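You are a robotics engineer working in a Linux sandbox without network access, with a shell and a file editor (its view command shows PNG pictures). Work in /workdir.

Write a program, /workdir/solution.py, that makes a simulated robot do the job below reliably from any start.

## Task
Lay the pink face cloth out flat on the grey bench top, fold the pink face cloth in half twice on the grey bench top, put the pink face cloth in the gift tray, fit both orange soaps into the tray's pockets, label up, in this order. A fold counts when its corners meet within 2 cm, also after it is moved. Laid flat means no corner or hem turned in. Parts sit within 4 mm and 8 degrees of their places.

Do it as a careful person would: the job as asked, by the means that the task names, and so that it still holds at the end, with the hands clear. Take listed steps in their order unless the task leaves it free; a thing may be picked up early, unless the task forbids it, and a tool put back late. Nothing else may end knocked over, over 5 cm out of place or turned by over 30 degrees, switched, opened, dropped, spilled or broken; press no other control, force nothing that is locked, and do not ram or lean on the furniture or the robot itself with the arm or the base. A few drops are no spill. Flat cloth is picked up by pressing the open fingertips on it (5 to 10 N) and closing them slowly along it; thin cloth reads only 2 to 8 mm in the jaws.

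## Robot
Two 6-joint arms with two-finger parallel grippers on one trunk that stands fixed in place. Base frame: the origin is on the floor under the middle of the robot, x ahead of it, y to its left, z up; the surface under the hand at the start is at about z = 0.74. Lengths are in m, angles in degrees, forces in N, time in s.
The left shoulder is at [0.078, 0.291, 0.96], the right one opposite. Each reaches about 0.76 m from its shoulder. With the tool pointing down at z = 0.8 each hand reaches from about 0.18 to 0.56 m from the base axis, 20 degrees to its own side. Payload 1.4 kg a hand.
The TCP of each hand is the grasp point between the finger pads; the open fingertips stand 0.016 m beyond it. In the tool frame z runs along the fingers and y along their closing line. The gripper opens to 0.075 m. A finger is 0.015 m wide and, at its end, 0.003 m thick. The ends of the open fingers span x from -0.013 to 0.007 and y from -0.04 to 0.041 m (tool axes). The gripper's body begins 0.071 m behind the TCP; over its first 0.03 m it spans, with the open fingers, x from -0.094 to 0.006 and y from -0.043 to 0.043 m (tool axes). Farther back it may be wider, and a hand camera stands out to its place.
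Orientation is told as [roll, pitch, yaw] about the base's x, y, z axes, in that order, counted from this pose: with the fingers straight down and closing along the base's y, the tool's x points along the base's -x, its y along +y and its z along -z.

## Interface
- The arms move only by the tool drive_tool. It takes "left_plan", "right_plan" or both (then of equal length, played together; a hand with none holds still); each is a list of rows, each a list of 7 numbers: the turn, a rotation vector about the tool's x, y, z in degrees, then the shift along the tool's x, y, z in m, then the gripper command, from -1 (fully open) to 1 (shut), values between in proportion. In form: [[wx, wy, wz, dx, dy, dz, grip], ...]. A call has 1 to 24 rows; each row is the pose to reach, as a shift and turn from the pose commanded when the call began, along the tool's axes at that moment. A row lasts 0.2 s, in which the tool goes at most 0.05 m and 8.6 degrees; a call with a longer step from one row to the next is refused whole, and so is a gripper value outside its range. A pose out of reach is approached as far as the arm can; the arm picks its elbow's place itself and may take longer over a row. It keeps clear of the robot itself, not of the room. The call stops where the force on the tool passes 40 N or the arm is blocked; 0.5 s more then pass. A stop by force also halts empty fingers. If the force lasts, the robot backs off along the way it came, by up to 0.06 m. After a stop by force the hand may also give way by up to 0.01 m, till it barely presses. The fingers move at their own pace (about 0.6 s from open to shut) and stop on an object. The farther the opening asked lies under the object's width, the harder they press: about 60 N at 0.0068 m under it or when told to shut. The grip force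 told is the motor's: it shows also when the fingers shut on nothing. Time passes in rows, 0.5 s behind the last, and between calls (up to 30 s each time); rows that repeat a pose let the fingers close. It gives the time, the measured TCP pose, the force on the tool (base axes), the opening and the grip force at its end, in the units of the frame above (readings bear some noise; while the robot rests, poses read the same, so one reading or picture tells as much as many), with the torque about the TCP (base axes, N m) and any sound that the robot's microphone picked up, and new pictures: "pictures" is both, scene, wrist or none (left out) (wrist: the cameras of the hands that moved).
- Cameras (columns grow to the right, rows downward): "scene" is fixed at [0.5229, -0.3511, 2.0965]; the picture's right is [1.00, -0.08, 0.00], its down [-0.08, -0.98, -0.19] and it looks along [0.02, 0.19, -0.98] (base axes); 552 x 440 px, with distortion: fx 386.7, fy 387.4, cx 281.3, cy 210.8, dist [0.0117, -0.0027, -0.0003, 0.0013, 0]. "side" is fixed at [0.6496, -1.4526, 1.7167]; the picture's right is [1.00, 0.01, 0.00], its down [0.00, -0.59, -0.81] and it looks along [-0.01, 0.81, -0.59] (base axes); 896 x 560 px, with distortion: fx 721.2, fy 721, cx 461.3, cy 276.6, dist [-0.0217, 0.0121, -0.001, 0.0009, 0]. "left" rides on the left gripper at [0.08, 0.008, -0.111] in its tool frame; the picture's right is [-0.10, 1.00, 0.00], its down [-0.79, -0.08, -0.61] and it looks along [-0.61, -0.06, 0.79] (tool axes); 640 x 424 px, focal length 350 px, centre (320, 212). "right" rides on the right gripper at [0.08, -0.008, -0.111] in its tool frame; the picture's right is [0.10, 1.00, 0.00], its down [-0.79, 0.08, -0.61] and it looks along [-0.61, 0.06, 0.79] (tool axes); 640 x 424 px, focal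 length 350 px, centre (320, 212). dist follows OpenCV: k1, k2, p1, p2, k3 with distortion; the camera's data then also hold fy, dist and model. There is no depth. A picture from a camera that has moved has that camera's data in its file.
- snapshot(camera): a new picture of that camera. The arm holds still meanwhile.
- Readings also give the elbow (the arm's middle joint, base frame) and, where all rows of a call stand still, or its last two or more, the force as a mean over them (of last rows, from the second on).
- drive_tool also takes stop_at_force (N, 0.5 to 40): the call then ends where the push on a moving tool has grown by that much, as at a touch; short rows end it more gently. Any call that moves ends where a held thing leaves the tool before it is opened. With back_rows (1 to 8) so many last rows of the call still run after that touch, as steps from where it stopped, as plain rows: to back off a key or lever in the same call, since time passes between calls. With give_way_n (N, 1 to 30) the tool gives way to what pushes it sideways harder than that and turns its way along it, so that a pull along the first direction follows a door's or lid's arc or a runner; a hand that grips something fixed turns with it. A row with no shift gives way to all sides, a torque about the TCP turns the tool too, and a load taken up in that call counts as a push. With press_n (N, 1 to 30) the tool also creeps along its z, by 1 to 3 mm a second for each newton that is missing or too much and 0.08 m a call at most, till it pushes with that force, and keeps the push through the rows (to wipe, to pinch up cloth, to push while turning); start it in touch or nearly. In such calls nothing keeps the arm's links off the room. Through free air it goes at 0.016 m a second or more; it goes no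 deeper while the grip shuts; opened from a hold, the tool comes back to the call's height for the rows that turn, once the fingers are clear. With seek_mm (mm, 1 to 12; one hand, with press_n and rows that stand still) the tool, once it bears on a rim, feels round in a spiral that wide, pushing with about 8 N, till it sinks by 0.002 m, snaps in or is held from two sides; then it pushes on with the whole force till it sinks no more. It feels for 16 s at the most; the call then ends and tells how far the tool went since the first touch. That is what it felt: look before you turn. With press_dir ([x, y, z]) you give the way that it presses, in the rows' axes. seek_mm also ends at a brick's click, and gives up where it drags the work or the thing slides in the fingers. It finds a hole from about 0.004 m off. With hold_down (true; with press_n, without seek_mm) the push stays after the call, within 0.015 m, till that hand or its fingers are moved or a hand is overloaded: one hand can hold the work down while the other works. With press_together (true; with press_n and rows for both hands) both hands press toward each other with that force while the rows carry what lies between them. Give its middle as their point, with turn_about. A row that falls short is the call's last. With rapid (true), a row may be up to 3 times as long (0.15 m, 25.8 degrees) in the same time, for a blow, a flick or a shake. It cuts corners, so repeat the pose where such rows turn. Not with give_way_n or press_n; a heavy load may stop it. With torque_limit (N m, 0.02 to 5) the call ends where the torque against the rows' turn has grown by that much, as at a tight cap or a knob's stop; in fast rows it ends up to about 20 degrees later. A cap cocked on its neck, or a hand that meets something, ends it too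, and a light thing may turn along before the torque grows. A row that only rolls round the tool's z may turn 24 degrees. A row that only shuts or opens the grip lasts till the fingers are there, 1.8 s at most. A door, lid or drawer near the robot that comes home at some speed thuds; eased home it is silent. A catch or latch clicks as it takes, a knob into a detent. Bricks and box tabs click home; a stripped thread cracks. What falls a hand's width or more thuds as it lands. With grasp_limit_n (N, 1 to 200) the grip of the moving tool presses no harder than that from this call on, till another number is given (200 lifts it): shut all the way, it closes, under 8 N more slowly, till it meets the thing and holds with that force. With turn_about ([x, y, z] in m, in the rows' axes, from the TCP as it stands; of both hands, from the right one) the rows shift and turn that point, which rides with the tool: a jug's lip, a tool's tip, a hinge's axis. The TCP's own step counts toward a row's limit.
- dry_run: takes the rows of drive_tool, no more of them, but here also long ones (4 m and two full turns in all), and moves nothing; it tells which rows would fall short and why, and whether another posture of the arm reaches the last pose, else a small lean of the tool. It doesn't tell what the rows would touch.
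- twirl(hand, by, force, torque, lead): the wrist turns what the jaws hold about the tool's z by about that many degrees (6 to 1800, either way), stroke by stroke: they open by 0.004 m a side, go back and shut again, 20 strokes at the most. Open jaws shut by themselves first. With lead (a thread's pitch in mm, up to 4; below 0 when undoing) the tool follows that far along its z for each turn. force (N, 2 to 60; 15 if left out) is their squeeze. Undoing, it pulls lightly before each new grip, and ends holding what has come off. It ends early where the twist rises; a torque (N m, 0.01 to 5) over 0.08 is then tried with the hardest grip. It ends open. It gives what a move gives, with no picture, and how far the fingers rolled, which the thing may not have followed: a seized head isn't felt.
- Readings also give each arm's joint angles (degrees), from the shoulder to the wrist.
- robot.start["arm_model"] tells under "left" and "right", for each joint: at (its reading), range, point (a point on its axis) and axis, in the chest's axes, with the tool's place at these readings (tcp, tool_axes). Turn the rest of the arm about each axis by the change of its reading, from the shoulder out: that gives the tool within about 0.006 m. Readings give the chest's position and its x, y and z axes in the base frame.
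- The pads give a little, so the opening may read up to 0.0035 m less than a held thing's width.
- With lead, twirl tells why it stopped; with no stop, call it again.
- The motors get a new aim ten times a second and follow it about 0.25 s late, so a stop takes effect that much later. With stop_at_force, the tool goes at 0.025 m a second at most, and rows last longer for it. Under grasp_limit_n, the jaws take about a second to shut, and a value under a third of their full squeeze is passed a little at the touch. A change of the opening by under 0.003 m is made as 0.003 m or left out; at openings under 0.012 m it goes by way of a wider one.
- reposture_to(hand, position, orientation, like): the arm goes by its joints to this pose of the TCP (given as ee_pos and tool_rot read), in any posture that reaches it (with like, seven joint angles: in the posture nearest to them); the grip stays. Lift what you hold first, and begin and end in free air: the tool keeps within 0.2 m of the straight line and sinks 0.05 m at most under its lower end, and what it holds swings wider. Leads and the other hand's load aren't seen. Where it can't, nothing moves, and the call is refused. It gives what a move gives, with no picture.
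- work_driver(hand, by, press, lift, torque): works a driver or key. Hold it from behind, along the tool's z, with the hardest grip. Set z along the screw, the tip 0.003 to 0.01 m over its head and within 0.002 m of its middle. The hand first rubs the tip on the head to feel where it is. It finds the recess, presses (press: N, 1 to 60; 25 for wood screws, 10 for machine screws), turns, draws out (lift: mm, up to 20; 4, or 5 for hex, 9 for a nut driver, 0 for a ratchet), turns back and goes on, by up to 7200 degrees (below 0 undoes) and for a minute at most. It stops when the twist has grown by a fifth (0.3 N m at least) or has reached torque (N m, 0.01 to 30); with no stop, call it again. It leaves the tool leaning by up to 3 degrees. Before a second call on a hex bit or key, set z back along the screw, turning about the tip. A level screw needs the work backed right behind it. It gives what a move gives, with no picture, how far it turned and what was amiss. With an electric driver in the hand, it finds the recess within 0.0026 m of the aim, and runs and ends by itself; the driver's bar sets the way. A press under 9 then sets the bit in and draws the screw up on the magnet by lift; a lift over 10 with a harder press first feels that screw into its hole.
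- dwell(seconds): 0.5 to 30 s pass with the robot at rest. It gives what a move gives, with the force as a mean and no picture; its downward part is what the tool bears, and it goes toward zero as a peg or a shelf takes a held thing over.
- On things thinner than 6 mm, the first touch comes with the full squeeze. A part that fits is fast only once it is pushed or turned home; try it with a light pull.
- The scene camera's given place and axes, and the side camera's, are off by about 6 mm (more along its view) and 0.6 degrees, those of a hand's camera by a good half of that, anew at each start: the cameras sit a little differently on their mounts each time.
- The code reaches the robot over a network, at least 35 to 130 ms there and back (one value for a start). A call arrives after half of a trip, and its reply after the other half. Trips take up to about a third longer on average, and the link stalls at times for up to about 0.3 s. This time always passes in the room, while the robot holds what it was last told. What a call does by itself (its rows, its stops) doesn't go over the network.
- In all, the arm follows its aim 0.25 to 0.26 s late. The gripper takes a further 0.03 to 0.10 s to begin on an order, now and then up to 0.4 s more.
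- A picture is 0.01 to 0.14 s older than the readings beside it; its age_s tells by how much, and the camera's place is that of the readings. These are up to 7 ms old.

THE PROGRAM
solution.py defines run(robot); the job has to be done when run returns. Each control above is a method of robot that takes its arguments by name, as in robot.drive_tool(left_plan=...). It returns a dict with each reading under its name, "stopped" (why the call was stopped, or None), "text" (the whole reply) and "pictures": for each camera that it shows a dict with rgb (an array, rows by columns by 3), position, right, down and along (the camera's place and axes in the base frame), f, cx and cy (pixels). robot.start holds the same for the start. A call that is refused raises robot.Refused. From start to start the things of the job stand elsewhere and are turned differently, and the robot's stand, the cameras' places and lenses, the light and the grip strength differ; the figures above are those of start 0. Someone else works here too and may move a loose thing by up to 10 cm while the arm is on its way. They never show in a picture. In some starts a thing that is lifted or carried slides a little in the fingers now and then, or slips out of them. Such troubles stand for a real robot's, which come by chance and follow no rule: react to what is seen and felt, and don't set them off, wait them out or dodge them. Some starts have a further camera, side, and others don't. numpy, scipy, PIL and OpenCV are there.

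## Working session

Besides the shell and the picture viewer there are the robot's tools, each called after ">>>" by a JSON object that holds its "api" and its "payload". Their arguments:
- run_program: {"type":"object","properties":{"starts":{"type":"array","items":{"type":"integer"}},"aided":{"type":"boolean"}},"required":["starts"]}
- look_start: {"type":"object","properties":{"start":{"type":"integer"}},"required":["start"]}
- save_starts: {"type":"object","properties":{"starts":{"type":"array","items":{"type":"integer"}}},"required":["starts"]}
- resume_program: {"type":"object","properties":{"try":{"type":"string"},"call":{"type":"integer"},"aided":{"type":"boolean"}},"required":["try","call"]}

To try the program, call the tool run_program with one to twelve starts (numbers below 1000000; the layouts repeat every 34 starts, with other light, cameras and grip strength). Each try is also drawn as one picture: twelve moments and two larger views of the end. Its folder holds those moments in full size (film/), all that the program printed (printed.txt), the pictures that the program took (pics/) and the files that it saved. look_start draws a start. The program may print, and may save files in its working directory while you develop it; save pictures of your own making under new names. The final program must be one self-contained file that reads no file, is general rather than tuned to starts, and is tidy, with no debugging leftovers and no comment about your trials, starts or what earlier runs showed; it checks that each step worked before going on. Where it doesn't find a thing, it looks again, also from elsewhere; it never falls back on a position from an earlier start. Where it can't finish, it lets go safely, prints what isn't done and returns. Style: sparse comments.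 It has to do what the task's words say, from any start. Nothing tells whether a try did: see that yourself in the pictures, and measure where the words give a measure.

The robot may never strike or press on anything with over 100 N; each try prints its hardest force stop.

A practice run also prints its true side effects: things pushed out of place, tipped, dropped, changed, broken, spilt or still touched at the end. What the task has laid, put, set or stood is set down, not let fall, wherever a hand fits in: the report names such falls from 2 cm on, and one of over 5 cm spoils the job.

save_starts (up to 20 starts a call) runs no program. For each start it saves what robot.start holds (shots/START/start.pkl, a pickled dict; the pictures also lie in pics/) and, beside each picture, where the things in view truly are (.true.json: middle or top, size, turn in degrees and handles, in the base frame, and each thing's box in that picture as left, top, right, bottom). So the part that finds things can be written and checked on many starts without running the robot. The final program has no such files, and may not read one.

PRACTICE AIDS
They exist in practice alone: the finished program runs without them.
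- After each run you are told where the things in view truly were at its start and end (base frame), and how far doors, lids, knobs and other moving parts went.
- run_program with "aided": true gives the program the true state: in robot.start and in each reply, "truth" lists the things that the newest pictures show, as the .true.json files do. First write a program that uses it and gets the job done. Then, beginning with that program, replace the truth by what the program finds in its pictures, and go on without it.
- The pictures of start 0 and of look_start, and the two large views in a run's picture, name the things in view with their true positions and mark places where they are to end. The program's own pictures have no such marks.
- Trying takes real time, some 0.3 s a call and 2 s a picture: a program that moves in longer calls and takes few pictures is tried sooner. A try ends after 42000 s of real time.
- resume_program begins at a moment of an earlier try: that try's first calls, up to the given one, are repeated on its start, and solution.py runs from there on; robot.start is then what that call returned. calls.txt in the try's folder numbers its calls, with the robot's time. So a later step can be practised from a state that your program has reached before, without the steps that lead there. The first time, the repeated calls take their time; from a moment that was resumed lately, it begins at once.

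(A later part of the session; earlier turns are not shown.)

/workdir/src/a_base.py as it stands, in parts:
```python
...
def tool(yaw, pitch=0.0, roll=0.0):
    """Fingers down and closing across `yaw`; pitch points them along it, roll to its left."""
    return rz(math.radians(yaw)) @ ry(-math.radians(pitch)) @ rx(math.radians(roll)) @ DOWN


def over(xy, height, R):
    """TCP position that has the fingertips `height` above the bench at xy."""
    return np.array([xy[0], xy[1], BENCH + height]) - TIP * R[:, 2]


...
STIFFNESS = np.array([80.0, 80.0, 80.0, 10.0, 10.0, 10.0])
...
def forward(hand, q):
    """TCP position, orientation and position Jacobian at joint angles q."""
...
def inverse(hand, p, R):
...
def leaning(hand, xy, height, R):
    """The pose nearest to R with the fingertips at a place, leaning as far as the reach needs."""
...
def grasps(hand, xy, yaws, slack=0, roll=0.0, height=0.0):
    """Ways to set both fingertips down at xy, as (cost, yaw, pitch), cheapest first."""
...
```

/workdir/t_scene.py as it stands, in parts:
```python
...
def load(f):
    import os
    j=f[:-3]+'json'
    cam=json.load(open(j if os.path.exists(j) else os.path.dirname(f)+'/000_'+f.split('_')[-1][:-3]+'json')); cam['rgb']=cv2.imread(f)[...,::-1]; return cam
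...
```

View /workdir/v/a.png

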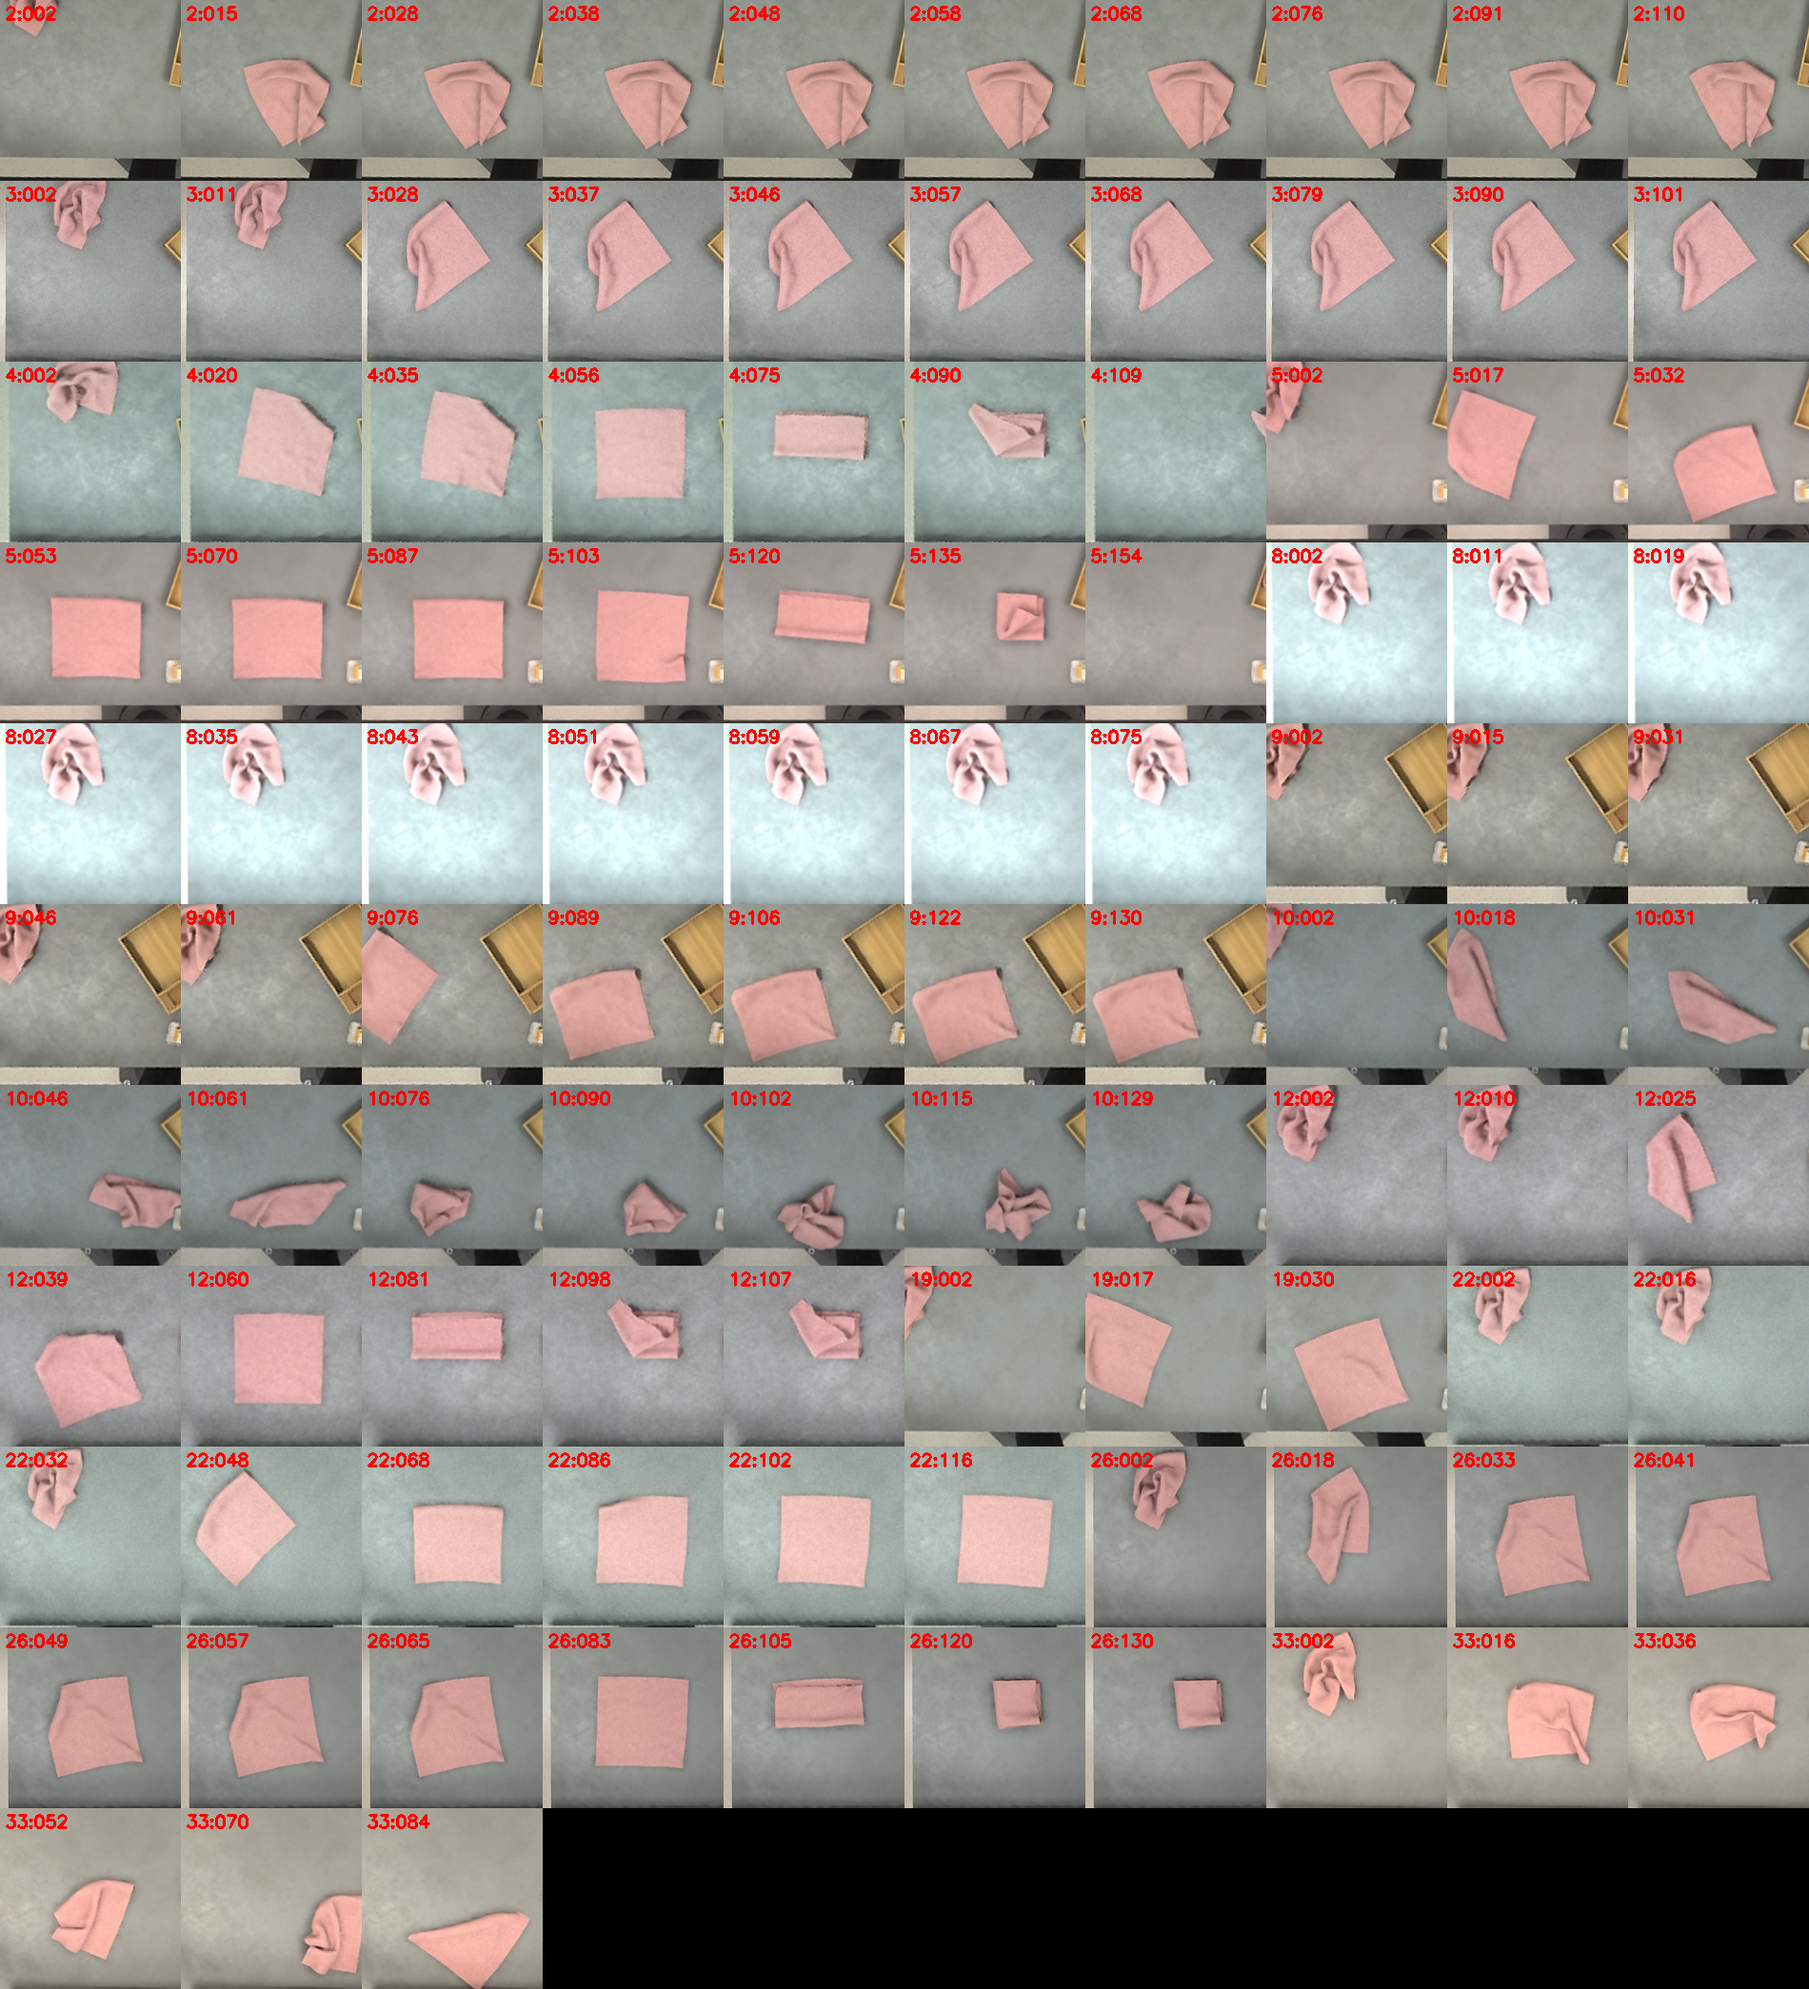

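View /workdir/v/b.png

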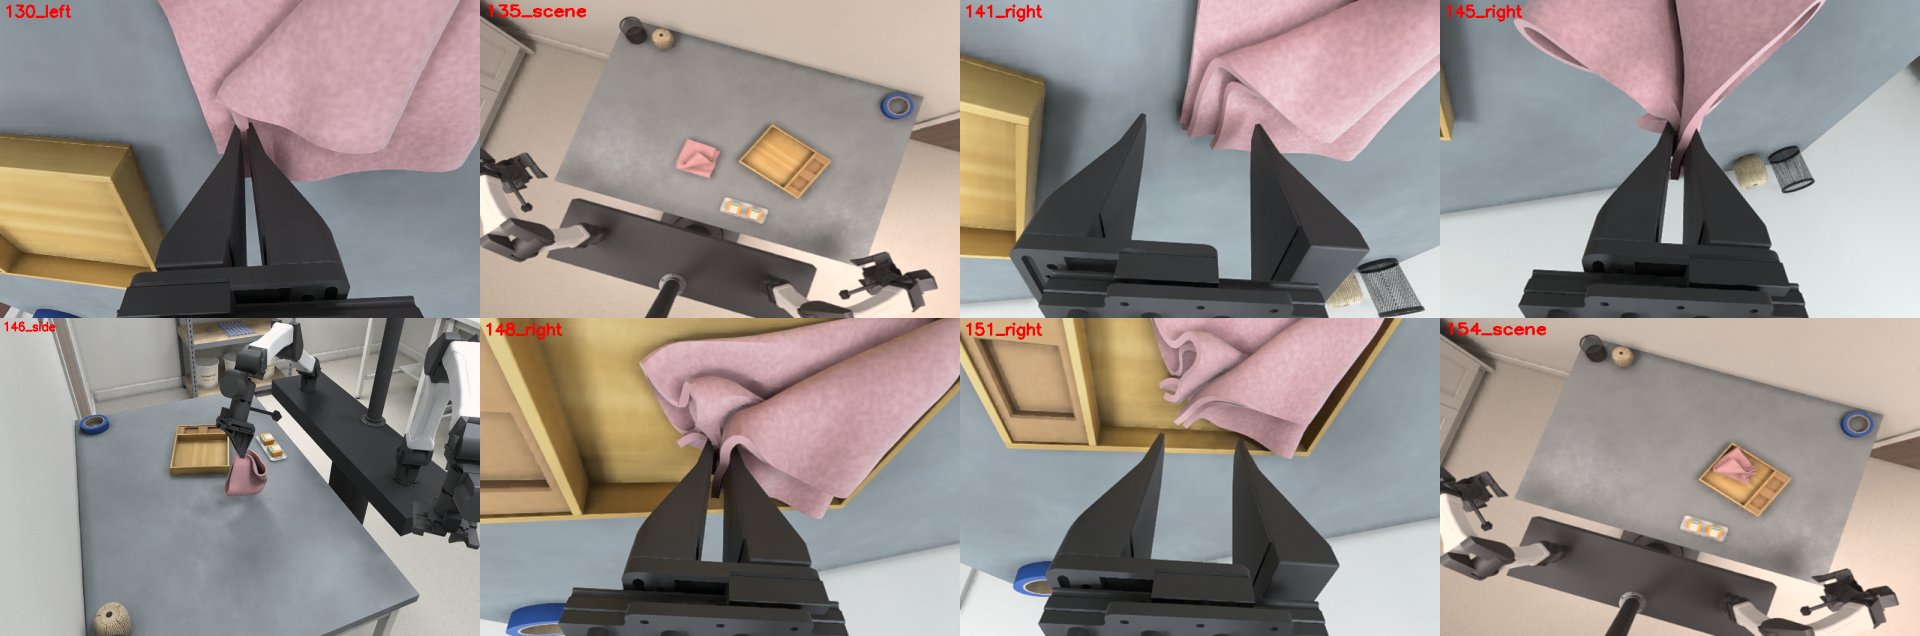

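```bash
cd /workdir; grep -v "^VAR" runs/009_start9/log.txt | sed 's/ top=.*//' | cut -c1-150 | head -90; echo; grep -v "^VAR" runs/009_start22/log.txt | sed 's/ top=.*//' | cut -c1-150 | head -22;  grep -v "^VAR" runs/009_start22/log.txt | sed 's/ top=.*//' | cut -c1-150 | tail -14; grep -n "def lay" -A28 ex.py
```

```text
LOOK t=2/7 area=0.39 angles=[104, 129, 99, 136] open=0.37
PULL [0.464 0.407] 99 [0.3   0.354] 0.12
  sight left [-4.  6.] [0. 0.]
  sight left [-1.  1.] [-4.  6.]
  touch   t=9 l p=[0.475 0.418 0.759] e=[-1.6 -0.7  2.2] rot=[ 0.  0. 14.] F=[-0. -1.  4.] w=0.04 ff=0.1
  pinch   t=16 l p=[0.475 0.418 0.756] e=[-2.  -0.5 -0.7] rot=[ 0.  0. 14.] F=[-3. -2. 10.] w=0.0048 ff=6.9
  regrip  t=28 l p=[0.474 0.417 0.76 ] e=[-2.7 -1.5  3.3] rot=[ 0.  1. 14.] F=[-3. -1.  1.] w=0.0 ff=9.4
LOOK t=33/215 area=0.40 angles=[105, 129, 98] open=0.38
PULL [0.461 0.401] 98 [0.3   0.354] 0.12
  sight left [ 2. -1.] [-5.  7.]
  sight left [-1.  2.] [-3.  6.]
  touch   t=41 l p=[0.472 0.413 0.76 ] e=[-2.2 -0.5  3.1] rot=[ 0.  0. 16.] F=[2. 0. 3.] w=0.04 ff=0.1
  pinch   t=48 l p=[0.472 0.414 0.756] e=[-2.7  0.1 -0.5] rot=[ 0.  0. 16.] F=[-2. -2.  9.] w=0.0048 ff=8.0
  regrip  t=55 l p=[0.472 0.412 0.76 ] e=[-2.6 -1.6  3.2] rot=[-0.  0. 15.] F=[-1. -1.  1.] w=0.0 ff=18.1
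LOOK t=60/352 area=0.41 angles=[106, 131, 100] open=0.39
PULL [0.458 0.404] 100 [0.3   0.354] 0.12
  sight left [ 2. -1.] [-4.  8.]
  sight left [-1.  0.] [-2.  7.]
  touch   t=69 l p=[0.473 0.416 0.761] e=[0.5 1.4 3.9] rot=[ 0. -0. 13.] F=[-0.  0.  4.] w=0.04 ff=0.0
  pinch   t=76 l p=[0.473 0.416 0.757] e=[ 0.5  1.3 -0.2] rot=[ 0. -0. 13.] F=[-0. -0.  9.] w=0.0045 ff=6.1
  regrip  t=84 l p=[0.473 0.415 0.76 ] e=[ 0.1 -0.2  2.9] rot=[ 0. -0. 13.] F=[1. 0. 1.] w=0.0 ff=16.1
LOOK t=88/529 area=0.42 angles=[107, 131, 98] open=0.4
PULL [0.454 0.408] 98 [0.3   0.354] 0.12
  sight left [0. 1.] [-3.  7.]
  sight left [-1.  0.] [-3.  8.]
  touch   t=96 l p=[0.469 0.422 0.759] e=[2.1 2.5 2.4] rot=[ 0. -0. 10.] F=[ 0. -1.  4.] w=0.04 ff=0.1
  pinch   t=103 l p=[0.469 0.421 0.756] e=[ 1.9  1.4 -0.5] rot=[-0. -0. 10.] F=[ 3.  0. 10.] w=0.0045 ff=6.0
  regrip  t=110 l p=[0.468 0.42  0.76 ] e=[1.  0.2 3.1] rot=[-0.  0. 10.] F=[-2. -1.  1.] w=0.0 ff=11.1
LOOK t=115/704 area=0.42 angles=[106, 141, 131, 102] open=0.41
PULL [0.452 0.406] 102 [0.3   0.354] 0.12
  sight left [0. 0.] [-4.  8.]
  sight left [-1.  1.] [-4.  8.]
  touch   t=122 l p=[0.465 0.419 0.759] e=[0.1 1.3 2. ] rot=[-0. -0. 11.] F=[ 2. -1.  4.] w=0.04 ff=0.0
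  pinch   t=129 l p=[0.464 0.42  0.757] e=[-0.5  1.8 -0.4] rot=[-0.  0. 11.] F=[-0. -1. 10.] w=0.0051 ff=8.1
  regrip  t=131 l p=[0.464 0.418 0.76 ] e=[-1.1  0.2  2.8] rot=[-0.  0. 11.] F=[-2. -1.  2.] w=0.0029 ff=42.7
  carry   t=134 l p=[0.29  0.364 0.762] e=[-4.6  0.7 -1. ] rot=[-0.  2. 11.] F=[1. 1. 1.] w=0.0029 ff=42.5
LOOK t=139/858 area=0.80 angles=[96, 95, 138, 99] open=0.79
PULL [0.481 0.211] 96 [0.3   0.114] 0.03
  sight left [  3. -11.] [-5.  9.]
  sight left [-2. -1.] [-2. -2.]
  touch   t=147 l p=[0.477 0.228 0.761] e=[3.  1.8 4.1] rot=[ 0.  0. 98.] F=[-0.  0.  6.] w=0.04 ff=0.1
  pinch   t=150 l p=[0.481 0.229 0.759] e=[6.5 2.5 2.1] rot=[-1.  0. 98.] F=[0. 1. 9.] w=0.0038 ff=52.7
  carry   t=152 l p=[0.292 0.116 0.764] e=[-3.8  4.9  0.7] rot=[ 1. -0. 78.] F=[1. 1. 4.] w=0.0038 ff=52.4
LOOK t=158/942 area=0.84 angles=[104, 121, 98, 92] open=0.83
LAY
  sight left [-2.  3.] [-4. -3.]
  sight right [-5. -3.] [0. 0.]
  sight left [-2.  2.] [-6.  0.]
  sight right [1. 0.] [-5. -3.]
  touch   t=170 l p=[0.239 0.346 0.757] e=[-2.4 -0.3  1.1] rot=[ -0.  16. -29.] F=[ 1. -2.  4.] w=0.04 ff=0.1
  touch   t=170 r p=[0.296 0.121 0.761] e=[-0.3  2.5  4.4] rot=[  0. -13.  64.] F=[-1.  0.  4.] w=0.04 ff=0.0
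  pinch   t=177 l p=[0.24  0.346 0.755] e=[-0.7 -0.5 -1.7] rot=[ -0.  16. -29.] F=[-0. -1.  9.] w=0.0054 ff=9.5
  pinch   t=177 r p=[0.3   0.122 0.759] e=[3.7 3.1 2.2] rot=[ -1. -13.  64.] F=[-1. -1. 10.] w=0.0038 ff=52.3
  regrip  t=183 l p=[0.24  0.346 0.755] e=[-0.9 -0.3 -1.5] rot=[ -0.  16. -29.] F=[ 0. -2. 10.] w=0.0035 ff=6.1
  regrip  t=183 r p=[0.3   0.122 0.759] e=[3.8 3.1 2.1] rot=[ -1. -13.  64.] F=[-0.  0. 11.] w=0.0038 ff=51.5
  | ['stopped in row 4 (left hand): the held thing left the tool; the commanded pose is now the measured one']
  carry   t=185 l p=[0.241 0.351 0.779] e=[0. 0. 0.] rot=[  0.   1. -36.] F=[ 0. -0. -0.] w=0.0 ff=40.5
  carry   t=185 r p=[0.295 0.119 0.772] e=[0. 0. 0.] rot=[  0. -12.  58.] F=[ 1.  2. -0.] w=0.0038 ff=52.2
LOOK t=194/1208 area=0.83 angles=[100, 120, 89, 86] open=0.82
LAY
  sight left [ 1. -2.] [-8.  2.]
  sight right [-1.  0.] [-4. -3.]
  sight left [-2.  0.] [-7.  0.]
  sight right [2. 0.] [-5. -3.]
  touch   t=207 l p=[0.234 0.339 0.757] e=[-0.1 -0.1  1.1] rot=[  0.  20. -26.] F=[0. 1. 4.] w=0.0397 ff=0.1
  touch   t=207 r p=[0.296 0.116 0.759] e=[-0.4  1.1  2.4] rot=[  0. -16.  57.] F=[-3. -3.  5.] w=0.04 ff=0.0
  pinch   t=214 l p=[0.235 0.338 0.754] e=[ 1.1 -1.3 -1.8] rot=[  0.  20. -26.] F=[1. 0. 9.] w=0.0042 ff=6.5
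  pinch   t=214 r p=[0.297 0.121 0.757] e=[0.1 6.3 0.9] rot=[  1. -17.  57.] F=[-5. -6.  9.] w=0.0042 ff=52.3
  regrip  t=220 l p=[0.234 0.338 0.754] e=[ 0.3 -1.4 -1.5] rot=[ -0.  20. -26.] F=[1. 0. 8.] w=0.0 ff=9.1
  regrip  t=220 r p=[0.297 0.121 0.757] e=[0.1 6.2 0.9] rot=[  1. -17.  57.] F=[-4. -5.  9.] w=0.0042 ff=51.9
LOOK t=230/1407 area=0.83 angles=[100, 122, 98, 83] open=0.82
LAY
  sight left None [-9.  0.]
  sight right [-1.  1.] [-3. -3.]
LOOK t=246/1447 area=0.83 angles=[100, 121, 98, 82] open=0.82
LAY
  sight left [ 2. -1.] [-9.  0.]
  sight right [-1.  0.] [-4. -2.]
  sight left [-2.  0.] [-7. -1.]
  sight right [1. 1.] [-5. -2.]
  touch   t=258 l p=[0.233 0.331 0.757] e=[ 1.2 -0.6  1.1] rot=[  0.  20. -24.] F=[-0.  2.  3.] w=0.04 ff=0.0
  touch   t=258 r p=[0.299 0.113 0.758] e=[-0.6 -1.3  2. ] rot=[  1. -16.  60.] F=[-3. -4.  5.] w=0.0397 ff=0.0
  pinch   t=265 l p=[0.233 0.329 0.754] e=[ 1.5 -2.5 -2. ] rot=[ -0.  20. -24.] F=[-1.  1.  9.] w=0.0048 ff=7.6
  pinch   t=265 r p=[0.3   0.119 0.757] e=[0.3 4.3 0.4] rot=[  2. -17.  60.] F=[-2. -3. 10.] w=0.0058 ff=9.4
  regrip  t=268 l p=[0.233 0.329 0.754] e=[ 1.4 -2.6 -2. ] rot=[  0.  20. -24.] F=[-0.  1.  9.] w=0.0032 ff=40.7
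  regrip  t=268 r p=[0.3   0.121 0.757] e=[0.5 6.4 0.5] rot=[  2. -17.  60.] F=[-2. -2.  9.] w=0.0042 ff=51.7
  carry   t=274 l p=[0.583 0.341 1.025] e=[-1.  -9.6 -0.6] rot=[ 17. -26. -49.] F=[-14.  -1.  -7.] w=0.0026 ff=36.2
  carry   t=274 r p=[0.582 0.114 1.02 ] e=[-3.8  5.5  0.3] rot=[ -6. -60.  47.] F=[-2.  0.  1.] w=0.0042 ff=52.3
  carry   t=278 l p=[0.292 0.35  0.766] e=[ 2.7 -1.8  2.9] rot=[ -1. -12. -42.] F=[ 5. -1. -2.] w=0.0026 ff=36.0
  carry   t=278 r p=[0.295 0.119 0.765] e=[1.  4.1 2. ] rot=[  1. -12.  43.] F=[ 5. 10. -2.] w=0.0042 ff=52.3

LOOK t=3/9 area=0.36 angles=[101, 111, 98, 120] open=0.36
PULL [0.457 0.283] 98 [0.3  0.27] 0.12
  sight left [-4. -2.] [0. 0.]
  sight left [-1.  0.] [-4. -2.]
  touch   t=10 l p=[0.468 0.286 0.76 ] e=[-2.1  0.8  2.6] rot=[ 0.  0. 14.] F=[0. 2. 4.] w=0.0401 ff=0.0
  pinch   t=17 l p=[0.468 0.284 0.757] e=[-1.7 -0.9 -0.1] rot=[ 0.  0. 14.] F=[-3.  1. 10.] w=0.0053 ff=5.8
  regrip  t=25 l p=[0.467 0.284 0.76 ] e=[-2.6 -0.7  3.5] rot=[ 0.  0. 14.] F=[-2.  0.  1.] w=0.0 ff=44.7
LOOK t=30/202 area=0.37 angles=[102, 116, 95, 121] open=0.37
PULL [0.455 0.275] 95 [0.3  0.27] 0.12
  sight left [1. 0.] [-5. -2.]
  sight left [-1.  1.] [-4. -2.]
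  touch   t=38 l p=[0.466 0.277 0.759] e=[-1.4 -1.7  2. ] rot=[ 0.  0. 14.] F=[ 1. -1.  4.] w=0.0401 ff=0.1
  pinch   t=45 l p=[0.466 0.276 0.757] e=[-1.3 -2.2 -0.1] rot=[ 0.  0. 14.] F=[-0. -1. 10.] w=0.0036 ff=14.4
  regrip  t=47 l p=[0.466 0.275 0.76 ] e=[-1.5 -3.4  2.6] rot=[-0.  0. 14.] F=[-1. -0.  2.] w=0.0027 ff=49.8
  | ['stopped in row 5 (left hand): the held thing left the tool; the commanded pose is now the measured one']
  carry   t=50 l p=[0.461 0.275 0.847] e=[0. 0. 0.] rot=[-0. -0. 14.] F=[-0.  0. -0.] w=0.0 ff=22.3
LOOK t=56/319 area=0.37 angles=[100, 118, 91, 120] open=0.37
PULL [0.447 0.279] 91 [0.3  0.27] 0.12
  sight left [2. 0.] [-5. -1.]
  sight left [-1.  2.] [-3. -1.]
  touch   t=64 l p=[0.459 0.282 0.759] e=[-0.8 -1.3  2.1] rot=[ 0.  0. 12.] F=[-0. -1.  5.] w=0.0395 ff=0.1
  pinch   t=71 l p=[0.459 0.283 0.757] e=[-0.8 -0.9 -0.1] rot=[-0.  0. 12.] F=[ 2. -1. 10.] w=0.0044 ff=10.9
  carry   t=212 r p=[0.293 0.035 0.772] e=[3.7 7.6 9.8] rot=[  1. -14.  43.] F=[ 5.  7. -3.] w=0.004 ff=58.5
LOOK t=220/1509 area=0.97 angles=[96, 92, 84, 90] open=0.97
  sight left [ 0. -4.] [-5. -5.]
  sight right [-1. -2.] [-9. -4.]
  sight left [-1.  1.] [-5. -9.]
  sight right [ 1. -1.] [-10.  -6.]
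  touch   t=231 l p=[0.28  0.251 0.759] e=[-2.5  0.9  2.3] rot=[ -0.   0. -93.] F=[-0. -1.  7.] w=0.0401 ff=0.0
  touch   t=231 r p=[0.264 0.025 0.76 ] e=[-0.3  0.7  3.4] rot=[ -0. -12.  87.] F=[-1.  1.  4.] w=0.0405 ff=0.1
  pinch   t=238 l p=[0.284 0.251 0.758] e=[1.4 1.2 0.6] rot=[  1.   0. -93.] F=[-1. -0. 11.] w=0.0078 ff=12.7
  pinch   t=238 r p=[0.271 0.025 0.759] e=[6.2 1.2 2.1] rot=[ -2. -12.  88.] F=[ 0.  1. 11.] w=0.0063 ff=24.8
  regrip  t=245 l p=[0.285 0.251 0.757] e=[1.9 1.3 0.5] rot=[  1.   0. -93.] F=[-1.  0. 11.] w=0.0 ff=2.9
  regrip  t=245 r p=[0.271 0.025 0.759] e=[6.2 1.1 2.1] rot=[ -2. -12.  88.] F=[ 0.  2. 11.] w=0.0063 ff=24.6
LOOK t=253/1663 area=0.98 angles=[96, 94, 89, 98] open=0.99
GAPS fold1 1-0:[-263, 4] 2-3:[-262, 14] 0-3:[3, 269] 1-2:[3, 259] z [3, 4, 9, 3] max 375
17:def lay(b,y,var,x0=0.27):
18-    oc=b.oc[:,:2]; v=unit(oc[1]-oc[2]); u=np.array([v[1],-v[0]]); jobs={}
19-    for h,k in (('left',1),('right',2)):
20-        d=unit(u-SIGN[h]*v); xy=oc[k]+0.02*d; jobs[h]=(xy,grasp_pose(h,xy,ang(d)+90))
21-    b.pinch(jobs); turn=-ang(u); Rs={h:tool(jobs[h][1][0]+turn) for h in SIGN}; W=0.115
22-    def pts(L): return {h:[((x0+x,y+SIGN[h]*W),z) for x,z in L] for h in SIGN}
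23-    A=pts([(0.14,0.16),(0.28,0.275)])
24-    for h in SIGN: A[h].insert(0,(jobs[h][0],0.05))
25-    carry2(b,A,Rs,step=0.025,hold=4); b.look('hang','side')
26-    if var==0: carry2(b,pts([(0.255,0.26),(0.20,0.225),(0.10,0.12),(0.03,0.035),(0,0.006)]),Rs,step=0.02)
27-    if var==1: carry2(b,pts([(0.255,0.26),(0.20,0.225),(0.10,0.12),(0.03,0.035),(0,0.006)]),Rs,step=0.04)
28-    if var==2: carry2(b,pts([(0.24,0.245),(0.12,0.125),(0.03,0.035),(0,0.006)]),Rs,step=0.04)
29-    b.release(list(SIGN)); b.park(list(SIGN)); b.look(f'laid{var}')
30-def flat(b):
31-    o=b.oc[:,:2]; return min(np.linalg.norm(o[i]-o[(i+1)%4]) for i in range(4))>0.25
32-def fold1(b,var):
33-    oc=b.oc[:,:2].copy(); u=unit(oc[0]+oc[3]-oc[1]-oc[2]); v=unit(oc[0]+oc[1]-oc[2]-oc[3]); jobs={}; paths={}
34-    for h,k,j in (('left',1,0),('right',2,3)):
35-        w=-SIGN[h]*v
36-        if var==0: off=0.013*(u+w); close=ang(u+w)+90; back=0.013*(w-u); op=0.036
37-        if var==1: off=0.002*u+0.022*w; close=ang(u); back=0.022*w-0.008*u; op=0.04
38-        if var==2: off=0.012*u+0.002*w; close=ang(v); back=0.008*w-0.012*u; op=0.04
39-        if var==3: off=0.003*(u+w); close=ang(u+w); back=0.008*(w-u); op=0.045
40-        xy=oc[k]+off; jobs[h]=(xy,grasp_pose(h,xy,close)); paths[h]=tri(xy,oc[j]+back,0.10,0.010)
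41-    b.pinch(jobs,w=op,pic='wrist'); Rs={h:pitched(*jobs[h][1]) for h in SIGN}
42-    carry2(b,paths,Rs,pic='wrist'); b.release(list(SIGN),w=0.03,up=0.05,pic='wrist'); b.park(list(SIGN)); b.look(f'fold1 var{var}'); gaps(b,ALL[:2])
43-    return u,v
44-def begin(robot):
45-    b=Bot2(robot); b.look('begin'); return b
```

```bash
cd /workdir; for n in 3 8 26 2; do echo == $n; grep -v "^VAR" runs/009_start$n/log.txt | sed 's/ top=.*//' | cut -c1-250 | grep -B3 -A2 "  |" | head -24; done; head -c 1500 runs/009_start8/calls.txt
```

```text
== 3
LOOK t=4/10 area=0.37 angles=[99, 109, 94, 108] open=0.36
PULL [0.57  0.139] 108 [0.3  0.03] 0.03
  sight left [12.  5.] [0. 0.]
  | ["left hand out of reach, approached as far as the arm can: row 2 (row 2: the arm can't take that pose from this posture; short by 0.005 m and 0.0 degrees)"]
  | ['stopped in row 2 (left hand): the force on the tool passed its limit at 40 N (the readings are from after the stop); the commanded pose is now the measured one']
  reposture t=16 l p=[0.21  0.529 0.922] e=[ 0.2 -1.2 -4.2] rot=[-1. -1. 55.] F=[-3. -2. -3.] w=0.075 ff=0.1
LOOK t=16/80 area=0.36 angles=[101, 113, 97, 112] open=0.37
--
  sight left [ 0. -1.] [ 3. -5.]
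  touch   t=25 l p=[0.507 0.198 0.759] e=[-1.6  0.2  2.5] rot=[-0.  0. 24.] F=[2. 0. 3.] w=0.0399 ff=0.0
  pinch   t=32 l p=[0.508 0.197 0.756] e=[-0.6 -0.8 -0.5] rot=[-0. -0. 24.] F=[-6.  2. 10.] w=0.0044 ff=10.0
  | ["left hand out of reach, approached as far as the arm can: row 1 (row 1: the arm can't take that pose from this posture; short by 0.0 m and 3.0 degrees)"]
  regrip  t=34 l p=[0.508 0.198 0.76 ] e=[0. 0. 0.] rot=[-0.  0. 24.] F=[0. 0. 1.] w=0.0065 ff=0.4
  carry   t=37 l p=[0.318 0.258 0.757] e=[14.9 -5.6 -5.9] rot=[-4. -4. 24.] F=[ 1. -2. 24.] w=0.0029 ff=50.8
  | ["left hand out of reach, approached as far as the arm can: row 1 (row 1: the arm can't take that pose from this posture; short by 0.0 m and 5.0 degrees)"]
  reposture t=44 l p=[0.209 0.534 0.917] e=[-0.5  4.  -8.9] rot=[ 0.  0. 54.] F=[-0.  0. -3.] w=0.075 ff=0.0
LOOK t=43/266 area=0.66 angles=[95, 96, 135, 66] open=0.66
--
LAY
  sight left [0. 0.] [ -0. -10.]
  sight right [ 8. 29.] [0. 0.]
  | ["right hand out of reach, approached as far as the arm can: row 2 (row 2: the arm can't take that pose from this posture; short by 0.01 m and 1.0 degrees)"]
  | ['stopped in row 1 (right hand): the force on the tool passed its limit at 40 N (the readings are from after the stop); the commanded pose is now the measured one']
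  reposture t=92 l p=[0.209 0.529 0.928] e=[-0.5 -0.5  2.2] rot=[ 0. -0. 55.] F=[-1. -4.  1.] w=0.075 ff=0.0
== 8
LOOK t=4/11 area=0.44 angles=[107, 109, 91, 75] open=0.43
PULL [0.506 0.141] 75 [0.3  0.03] 0.03
  sight left [24. -4.] [0. 0.]
  | ['left hand out of reach, approached as far as the arm can: row 2 (row 2: joint 4 at its end (1 is at the shoulder); short by 0.007 m and 0.0 degrees)']
  reposture t=17 l p=[0.209 0.53  0.932] e=[-0.9  0.5  6.2] rot=[ 1.  0. 55.] F=[2. 1. 4.] w=0.0747 ff=0.0
LOOK t=16/43 area=0.44 angles=[107, 107, 90, 74] open=0.43
PULL [0.506 0.139] 74 [0.3  0.03] 0.03
  | ["left hand out of reach, approached as far as the arm can: row 19 (row 19: the arm can't take that pose from this posture; short by 0.022 m and 4.0 degrees)"]
  reposture t=29 l p=[0.205 0.527 0.929] e=[-5.1 -3.1  3.1] rot=[ 1.  0. 56.] F=[-2. -4. -0.] w=0.075 ff=0.1
LOOK t=28/72 area=0.44 angles=[107, 109, 91, 76] open=0.43
PULL [0.507 0.137] 76 [0.3  0.03] 0.03
  | ["left hand out of reach, approached as far as the arm can: row 19 (row 19: the arm can't take that pose from this posture; short by 0.014 m and 3.0 degrees)"]
  reposture t=41 l p=[0.207 0.528 0.931] e=[-3.3 -1.8  5.5] rot=[ 1. -0. 55.] F=[ 0. -2.  2.] w=0.075 ff=0.1
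LOOK t=40/101 area=0.44 angles=[107, 109, 90, 76] open=0.43
PULL [0.507 0.138] 76 [0.3  0.03] 0.03
  | ["left hand out of reach, approached as far as the arm can: row 19 (row 19: the arm can't take that pose from this posture; short by 0.015 m and 3.0 degrees)"]
  reposture t=52 l p=[0.206 0.529 0.931] e=[-4.  -1.4  4.9] rot=[ 1.  0. 56.] F=[-1. -2.  2.] w=0.075 ff=0.1
LOOK t=51/130 area=0.44 angles=[105, 107, 90, 76] open=0.43
PULL [0.506 0.141] 76 [0.3  0.03] 0.03
  | ['left hand out of reach, approached as far as the arm can: row 21 (row 21: joint 4 at its end (1 is at the shoulder); short by 0.022 m and 4.0 degrees)']
  reposture t=64 l p=[0.208 0.531 0.933] e=[-1.5  0.6  6.6] rot=[ 1. -0. 55.] F=[1. 0. 2.] w=0.0747 ff=0.0
LOOK t=63/157 area=0.44 angles=[107, 110, 90, 75] open=0.43
PULL [0.506 0.139] 75 [0.3  0.03] 0.03
  | ["left hand out of reach, approached as far as the arm can: row 21 (row 21: the arm can't take that pose from this posture; short by 0.014 m and 3.0 degrees)"]
== 26
  placed  t=200 l p=[0.478 0.065 0.777] e=[-0.4 -0.3  1.7] rot=[-0.  0.  3.] F=[-6.  5.  4.] w=0.0063 ff=30.8
LOOK t=208/1102 area=0.27 angles=[106, 96, 100, 93] open=0.27
GAPS fold2 1-0:[-10, -13] 2-3:[-12, 0] 0-3:[-2, 10] 1-2:[-1, -3] z [27, 17, 10, 3] max 17
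  | ["right hand out of reach, approached as far as the arm can: row 5 (row 5: the arm can't take that pose from this posture; short by 0.024 m and 6.0 degrees)"]
  reposture t=225 r p=[ 0.207 -0.531  0.93 ] e=[-2.9 -0.8  3.6] rot=[ -1.   0. -56.] F=[ 1. -3.  1.] w=0.0751 ff=0.0
LOOK t=224/1145 area=0.27 angles=[107, 95, 99, 93] open=0.27
== 2
  pinch   t=35 l p=[0.245 0.106 0.758] e=[-2.8 -1.4  0.8] rot=[ -0.   8. -13.] F=[ 1.  1. 10.] w=0.0 ff=39.8
LOOK t=41/234 area=0.64 angles=[119, 140, 93, 96, 130, 94] open=0.65
LAY
  | ['left hand out of reach, approached as far as the arm can: row 1 (row 1: the arm would meet the other arm; short by 0.022 m and 7.0 degrees)', 'right hand out of reach, approached as far as the arm can: row 1 (row 1: the arm woul
  reposture t=56 l p=[0.215 0.532 0.921] e=[ 5.3  1.7 -5.1] rot=[-1.  0. 55.] F=[ 4.  4. -0.] w=0.075 ff=0.0
  reposture t=56 r p=[ 0.205 -0.525  0.926] e=[-5.   4.5  0.2] rot=[ -1.   0. -55.] F=[-4.  6. -2.] w=0.075 ff=0.0
LOOK t=55/266 area=0.64 angles=[120, 140, 94, 94, 132, 95] open=0.65
LAY
  | ['left hand out of reach, approached as far as the arm can: row 1 (row 1: the arm would meet the other arm; short by 0.023 m and 7.0 degrees)', 'right hand out of reach, approached as far as the arm can: row 1 (row 1: the arm woul
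  reposture t=71 l p=[0.215 0.53  0.921] e=[ 5.   0.3 -5.4] rot=[-1.  0. 55.] F=[ 4.  3. -1.] w=0.075 ff=0.0
  reposture t=72 r p=[ 0.207 -0.525  0.926] e=[-3.1  4.9 -0.1] rot=[ -1.   0. -55.] F=[-2.  6. -2.] w=0.075 ff=0.1
LOOK t=70/298 area=0.64 angles=[120, 139, 94, 95, 131, 95] open=0.65
LAY
  | ['left hand out of reach, approached as far as the arm can: row 1 (row 1: the arm would meet the other arm; short by 0.022 m and 7.0 degrees)', 'right hand out of reach, approached as far as the arm can: row 1 (row 1: the arm woul
  reposture t=86 l p=[0.216 0.532 0.921] e=[ 6.3  1.8 -5.1] rot=[-0.  0. 55.] F=[5. 4. 0.] w=0.075 ff=0.0
  reposture t=87 r p=[ 0.205 -0.527  0.928] e=[-4.8  3.1  1.7] rot=[ -1.   0. -55.] F=[-4.  4. -1.] w=0.075 ff=0.0
LOOK t=86/326 area=0.64 angles=[119, 139, 95, 95, 132, 95] open=0.65
LAY
  | ['left hand out of reach, approached as far as the arm can: row 1 (row 1: the arm would meet the other arm; short by 0.023 m and 7.0 degrees)', 'right hand out of reach, approached as far as the arm can: row 1 (row 1: the arm woul
  reposture t=102 l p=[0.216 0.533 0.922] e=[ 6.2  2.6 -4. ] rot=[-1. -0. 55.] F=[4. 5. 0.] w=0.075 ff=0.0
  reposture t=103 r p=[ 0.205 -0.527  0.925] e=[-5.3  3.  -0.5] rot=[ -1.   0. -56.] F=[-5.  6. -3.] w=0.075 ff=0.0
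LOOK t=101/355 area=0.64 angles=[117, 139, 94, 96, 132, 95] open=0.65
LAY
  | ['left hand out of reach, approached as far as the arm can: row 1 (row 1: the arm would meet the other arm; short by 0.012 m and 4.0 degrees)', 'right hand out of reach, approached as far as the arm can: row 1 (row 1: the arm woul
1 3.9 s drive_tool
2 3.9 s snapshot
3 8.8 s drive_tool
4 9.9 s drive_tool
5 10.9 s drive_tool
6 12.1 s drive_tool
7 16.4 s drive_tool
8 17.2 s reposture_to
9 17.3 s snapshot
10 21.8 s drive_tool
11 22.8 s drive_tool
12 23.9 s drive_tool
13 28.1 s drive_tool
14 28.9 s reposture_to
15 29.0 s snapshot
16 33.6 s drive_tool
17 34.6 s drive_tool
18 35.6 s drive_tool
19 39.8 s drive_tool
20 40.6 s reposture_to
21 40.7 s snapshot
22 45.2 s drive_tool
23 46.2 s drive_tool
24 47.2 s drive_tool
25 51.4 s drive_tool
26 52.2 s reposture_to
27 52.3 s snapshot
28 57.2 s drive_tool
29 58.2 s drive_tool
30 59.0 s drive_tool
31 63.2 s drive_tool
32 64.0 s reposture_to
33 64.1 s snapshot
34 69.0 s drive_tool
35 70.0 s drive_tool
36 71.0 s drive_tool
37 75.2 s drive_tool
38 76.1 s reposture_to
39 76.1 s snapshot
40 81.1 s drive_tool
41 82.1 s drive_tool
42 82.9 s drive_tool
43 87.1 s drive_tool
44 87.9 s reposture_to
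45 88.0 s snapshot
46 92.5 s drive_tool
47 93.5 s drive_tool
48 94.3 s drive_tool
49 98.5 s drive_tool
50 99.3 s reposture_to
51 99.4 s snapshot
52 104.1 s drive_tool
53 105.1 s drive_tool
54 106.1 s drive_tool
55 110.3 s drive_tool
56 111.1 s reposture_to
57 111.2 s snapshot
58 115.8 s drive_tool
59 116.8 s drive_tool
60 117.9 s drive_tool
```

```bash
cd /workdir; cat > t1.py <<'E'
exec(open('src/a_base.py').read())
import pickle
np.set_printoptions(precision=1,suppress=True)
s=pickle.load(open('shots/3/start.pkl','rb'))
for j in s['arm_model']['left']['joints'] if 'joints' in s['arm_model']['left'] else []: print(j)
print([k for k in s['arm_model']['left']])
for h,xy,z,R in [('left',(0.509,0.198),0.001,tool(24)),('left',(0.509,0.198),-0.025,tool(24)),('left',(0.486,0.402),0.001,tool(21)),('left',(0.512,0.197),0.001,tool(104))]:
    q=inverse(h,over(xy,z,R),R); print(np.degrees(q), np.degrees(-6*forward(h,q)[2][2]/STIFFNESS))
for h,xy,yaws in [('left',(0.565,0.155),(100,280)),('left',(0.52,0.152),(35,215)),('right',(0.49,0.02),(0,))]:
    o=grasps(h,np.array(xy),yaws,60 if h=='left' else 10, 0 if h=='left' else 8)[0]; R=tool(*o[1:],0 if h=='left' else 8); print(o)
    for z in (0,0.04,0.085):
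        p,Q=leaning(h,xy,z,R); print(z,np.degrees(inverse(h,p,Q)))
E
python3 t1.py; cat fake.py; tail -5 runs/009_start26/calls.txt
```

```text
['at', 'range', 'point', 'axis', 'slides', 'tcp', 'tool_axes']
[ 9.8 63.8 58.2 57.9 90.  33.8] [-0.   1.9  0.9 -1.3  0.8 -0. ]
[ 9.8 66.6 59.  54.4 90.  33.8] [-0.   1.9  0.8 -1.3  0.8 -0. ]
[-14.2  59.8  66.2  54.   90.    6.8] [-0.   1.8  0.8 -1.5  0.2 -0. ]
[  7.8  51.7  82.1  46.2  90.  111.8] [-0.   1.9  1.   0.6  1.4  0. ]
(0.0, 100, 0)
0 [ 11.6  67.5  51.1  61.4  90.  111.6]
0.04 [ 11.6  64.5  47.8  67.7  90.  111.6]
0.085 [ 11.6  63.1  40.2  76.7  90.  111.6]
(0.0, 35, 0)
0 [13.9 68.7 48.7 62.6 90.  48.9]
0.04 [13.9 65.8 45.2 69.  90.  48.9]
0.085 [13.9 64.8 36.8 78.3 90.  48.9]
(5.6, 0, 8)
0 [33.3 73.4 39.  56.6 87.7 33. ]
0.04 [33.3 71.4 33.8 63.7 87.7 33. ]
0.085 [33.3 66.3 33.9 66.8 87.5 33. ]
# dry check: kinematic robot with a painted flat cloth
import pickle,json,sys,numpy as np,cv2
G={}; exec(open('solution.py').read(),G); globals().update({k:v for k,v in G.items() if not k.startswith('__')})
class Fake:
    class Refused(Exception): pass
    def __init__(s,n):
        s.start=pickle.load(open(f'shots/{n}/start.pkl','rb')); s.start['truth']=json.load(open(f'shots/{n}/pics/000_scene.true.json'))['things']; s.st=dict(s.start); s.looks=0
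        s.polys=[None,[(.54,.28),(.30,.27),(.29,.02),(.46,.04),(.53,.15)],[(.55,.283),(.285,.283),(.285,.018),(.55,.018)],[(.53,.283),(.395,.283),(.395,.018),(.53,.018)],[(.53,.15),(.395,.15),(.395,.018),(.53,.018)]]
        v=View(s.start['pictures']['scene']); v.balance(); o=cloth_outline(Patch(v,(0.05,-0.7),(1.0,0.95),0.0015)); s.polys[0]=o.points
    def paint(s,cam):
        cam=dict(cam); im=np.full(cam['rgb'].shape,150,np.uint8); P=np.array(s.polys[min(max(s.looks-1,0),4)]); P=np.vstack([np.linspace(a,b,30) for a,b in zip(P,np.roll(P,-1,0))])
        cv2.fillPoly(im,[np.clip(View(cam).pixels(np.c_[P,np.full(len(P),0.743)]),-5000,5000).astype(np.int32)],(220,160,162)); cam['rgb']=im; return cam
    def drive_tool(s,**k):
        s.st=dict(s.st); s.st['text']=''; s.st['pictures']={}
        for h in('left','right'):
            if h+'_plan' in k:
                rows=np.array(k[h+'_plan']); assert len(rows)<=24
                assert np.linalg.norm(np.diff(np.vstack([np.zeros(3),rows[:,3:6]]),axis=0),axis=1).max()<=0.05
                R=Rot.from_euler('xyz',s.st[h+'_tool_rot'],degrees=True).as_matrix()@DOWN; r=rows[-1]
                p=np.array(s.st[h+'_ee_pos'])+R@r[3:6]; R=R@Rot.from_rotvec(r[:3],degrees=True).as_matrix()
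                s.st[h+'_ee_pos']=list(p); s.st[h+'_tool_rot']=list(Rot.from_matrix(R@DOWN).as_euler('xyz',degrees=True))
                s.st[h+'_width']=max(0.003,(1-r[6])/2*SPAN); s.st[h+'_finger_force']=50*(r[6]==1)
                if k.get('pictures'):
                    g=SIGN[h]; A=np.array([[-0.10*g,1,0],[-.79,-.08*g,-.61],[-.61,-.06*g,.79]])@R.T
                    s.st['pictures'][h]=s.paint(dict(s.start['pictures'][h],position=p+R@[0.08,0.008*g,-0.111],right=A[0],down=A[1],along=A[2]))
        s.st['time_s']+=0.2*len(rows)+0.6
        return s.st
    def snapshot(s,camera):
        s.looks+=camera=='scene'; return dict(truth=s.start['truth'],text='',pictures={camera:s.paint(s.start['pictures'][camera])})
for n in map(int,sys.argv[1:]):
    f=Fake(n); G['run'](f); print(n,f.st['time_s'])
100 217.7 s drive_tool
101 223.2 s drive_tool
102 224.4 s drive_tool
103 225.2 s reposture_to
104 225.4 s snapshot
```

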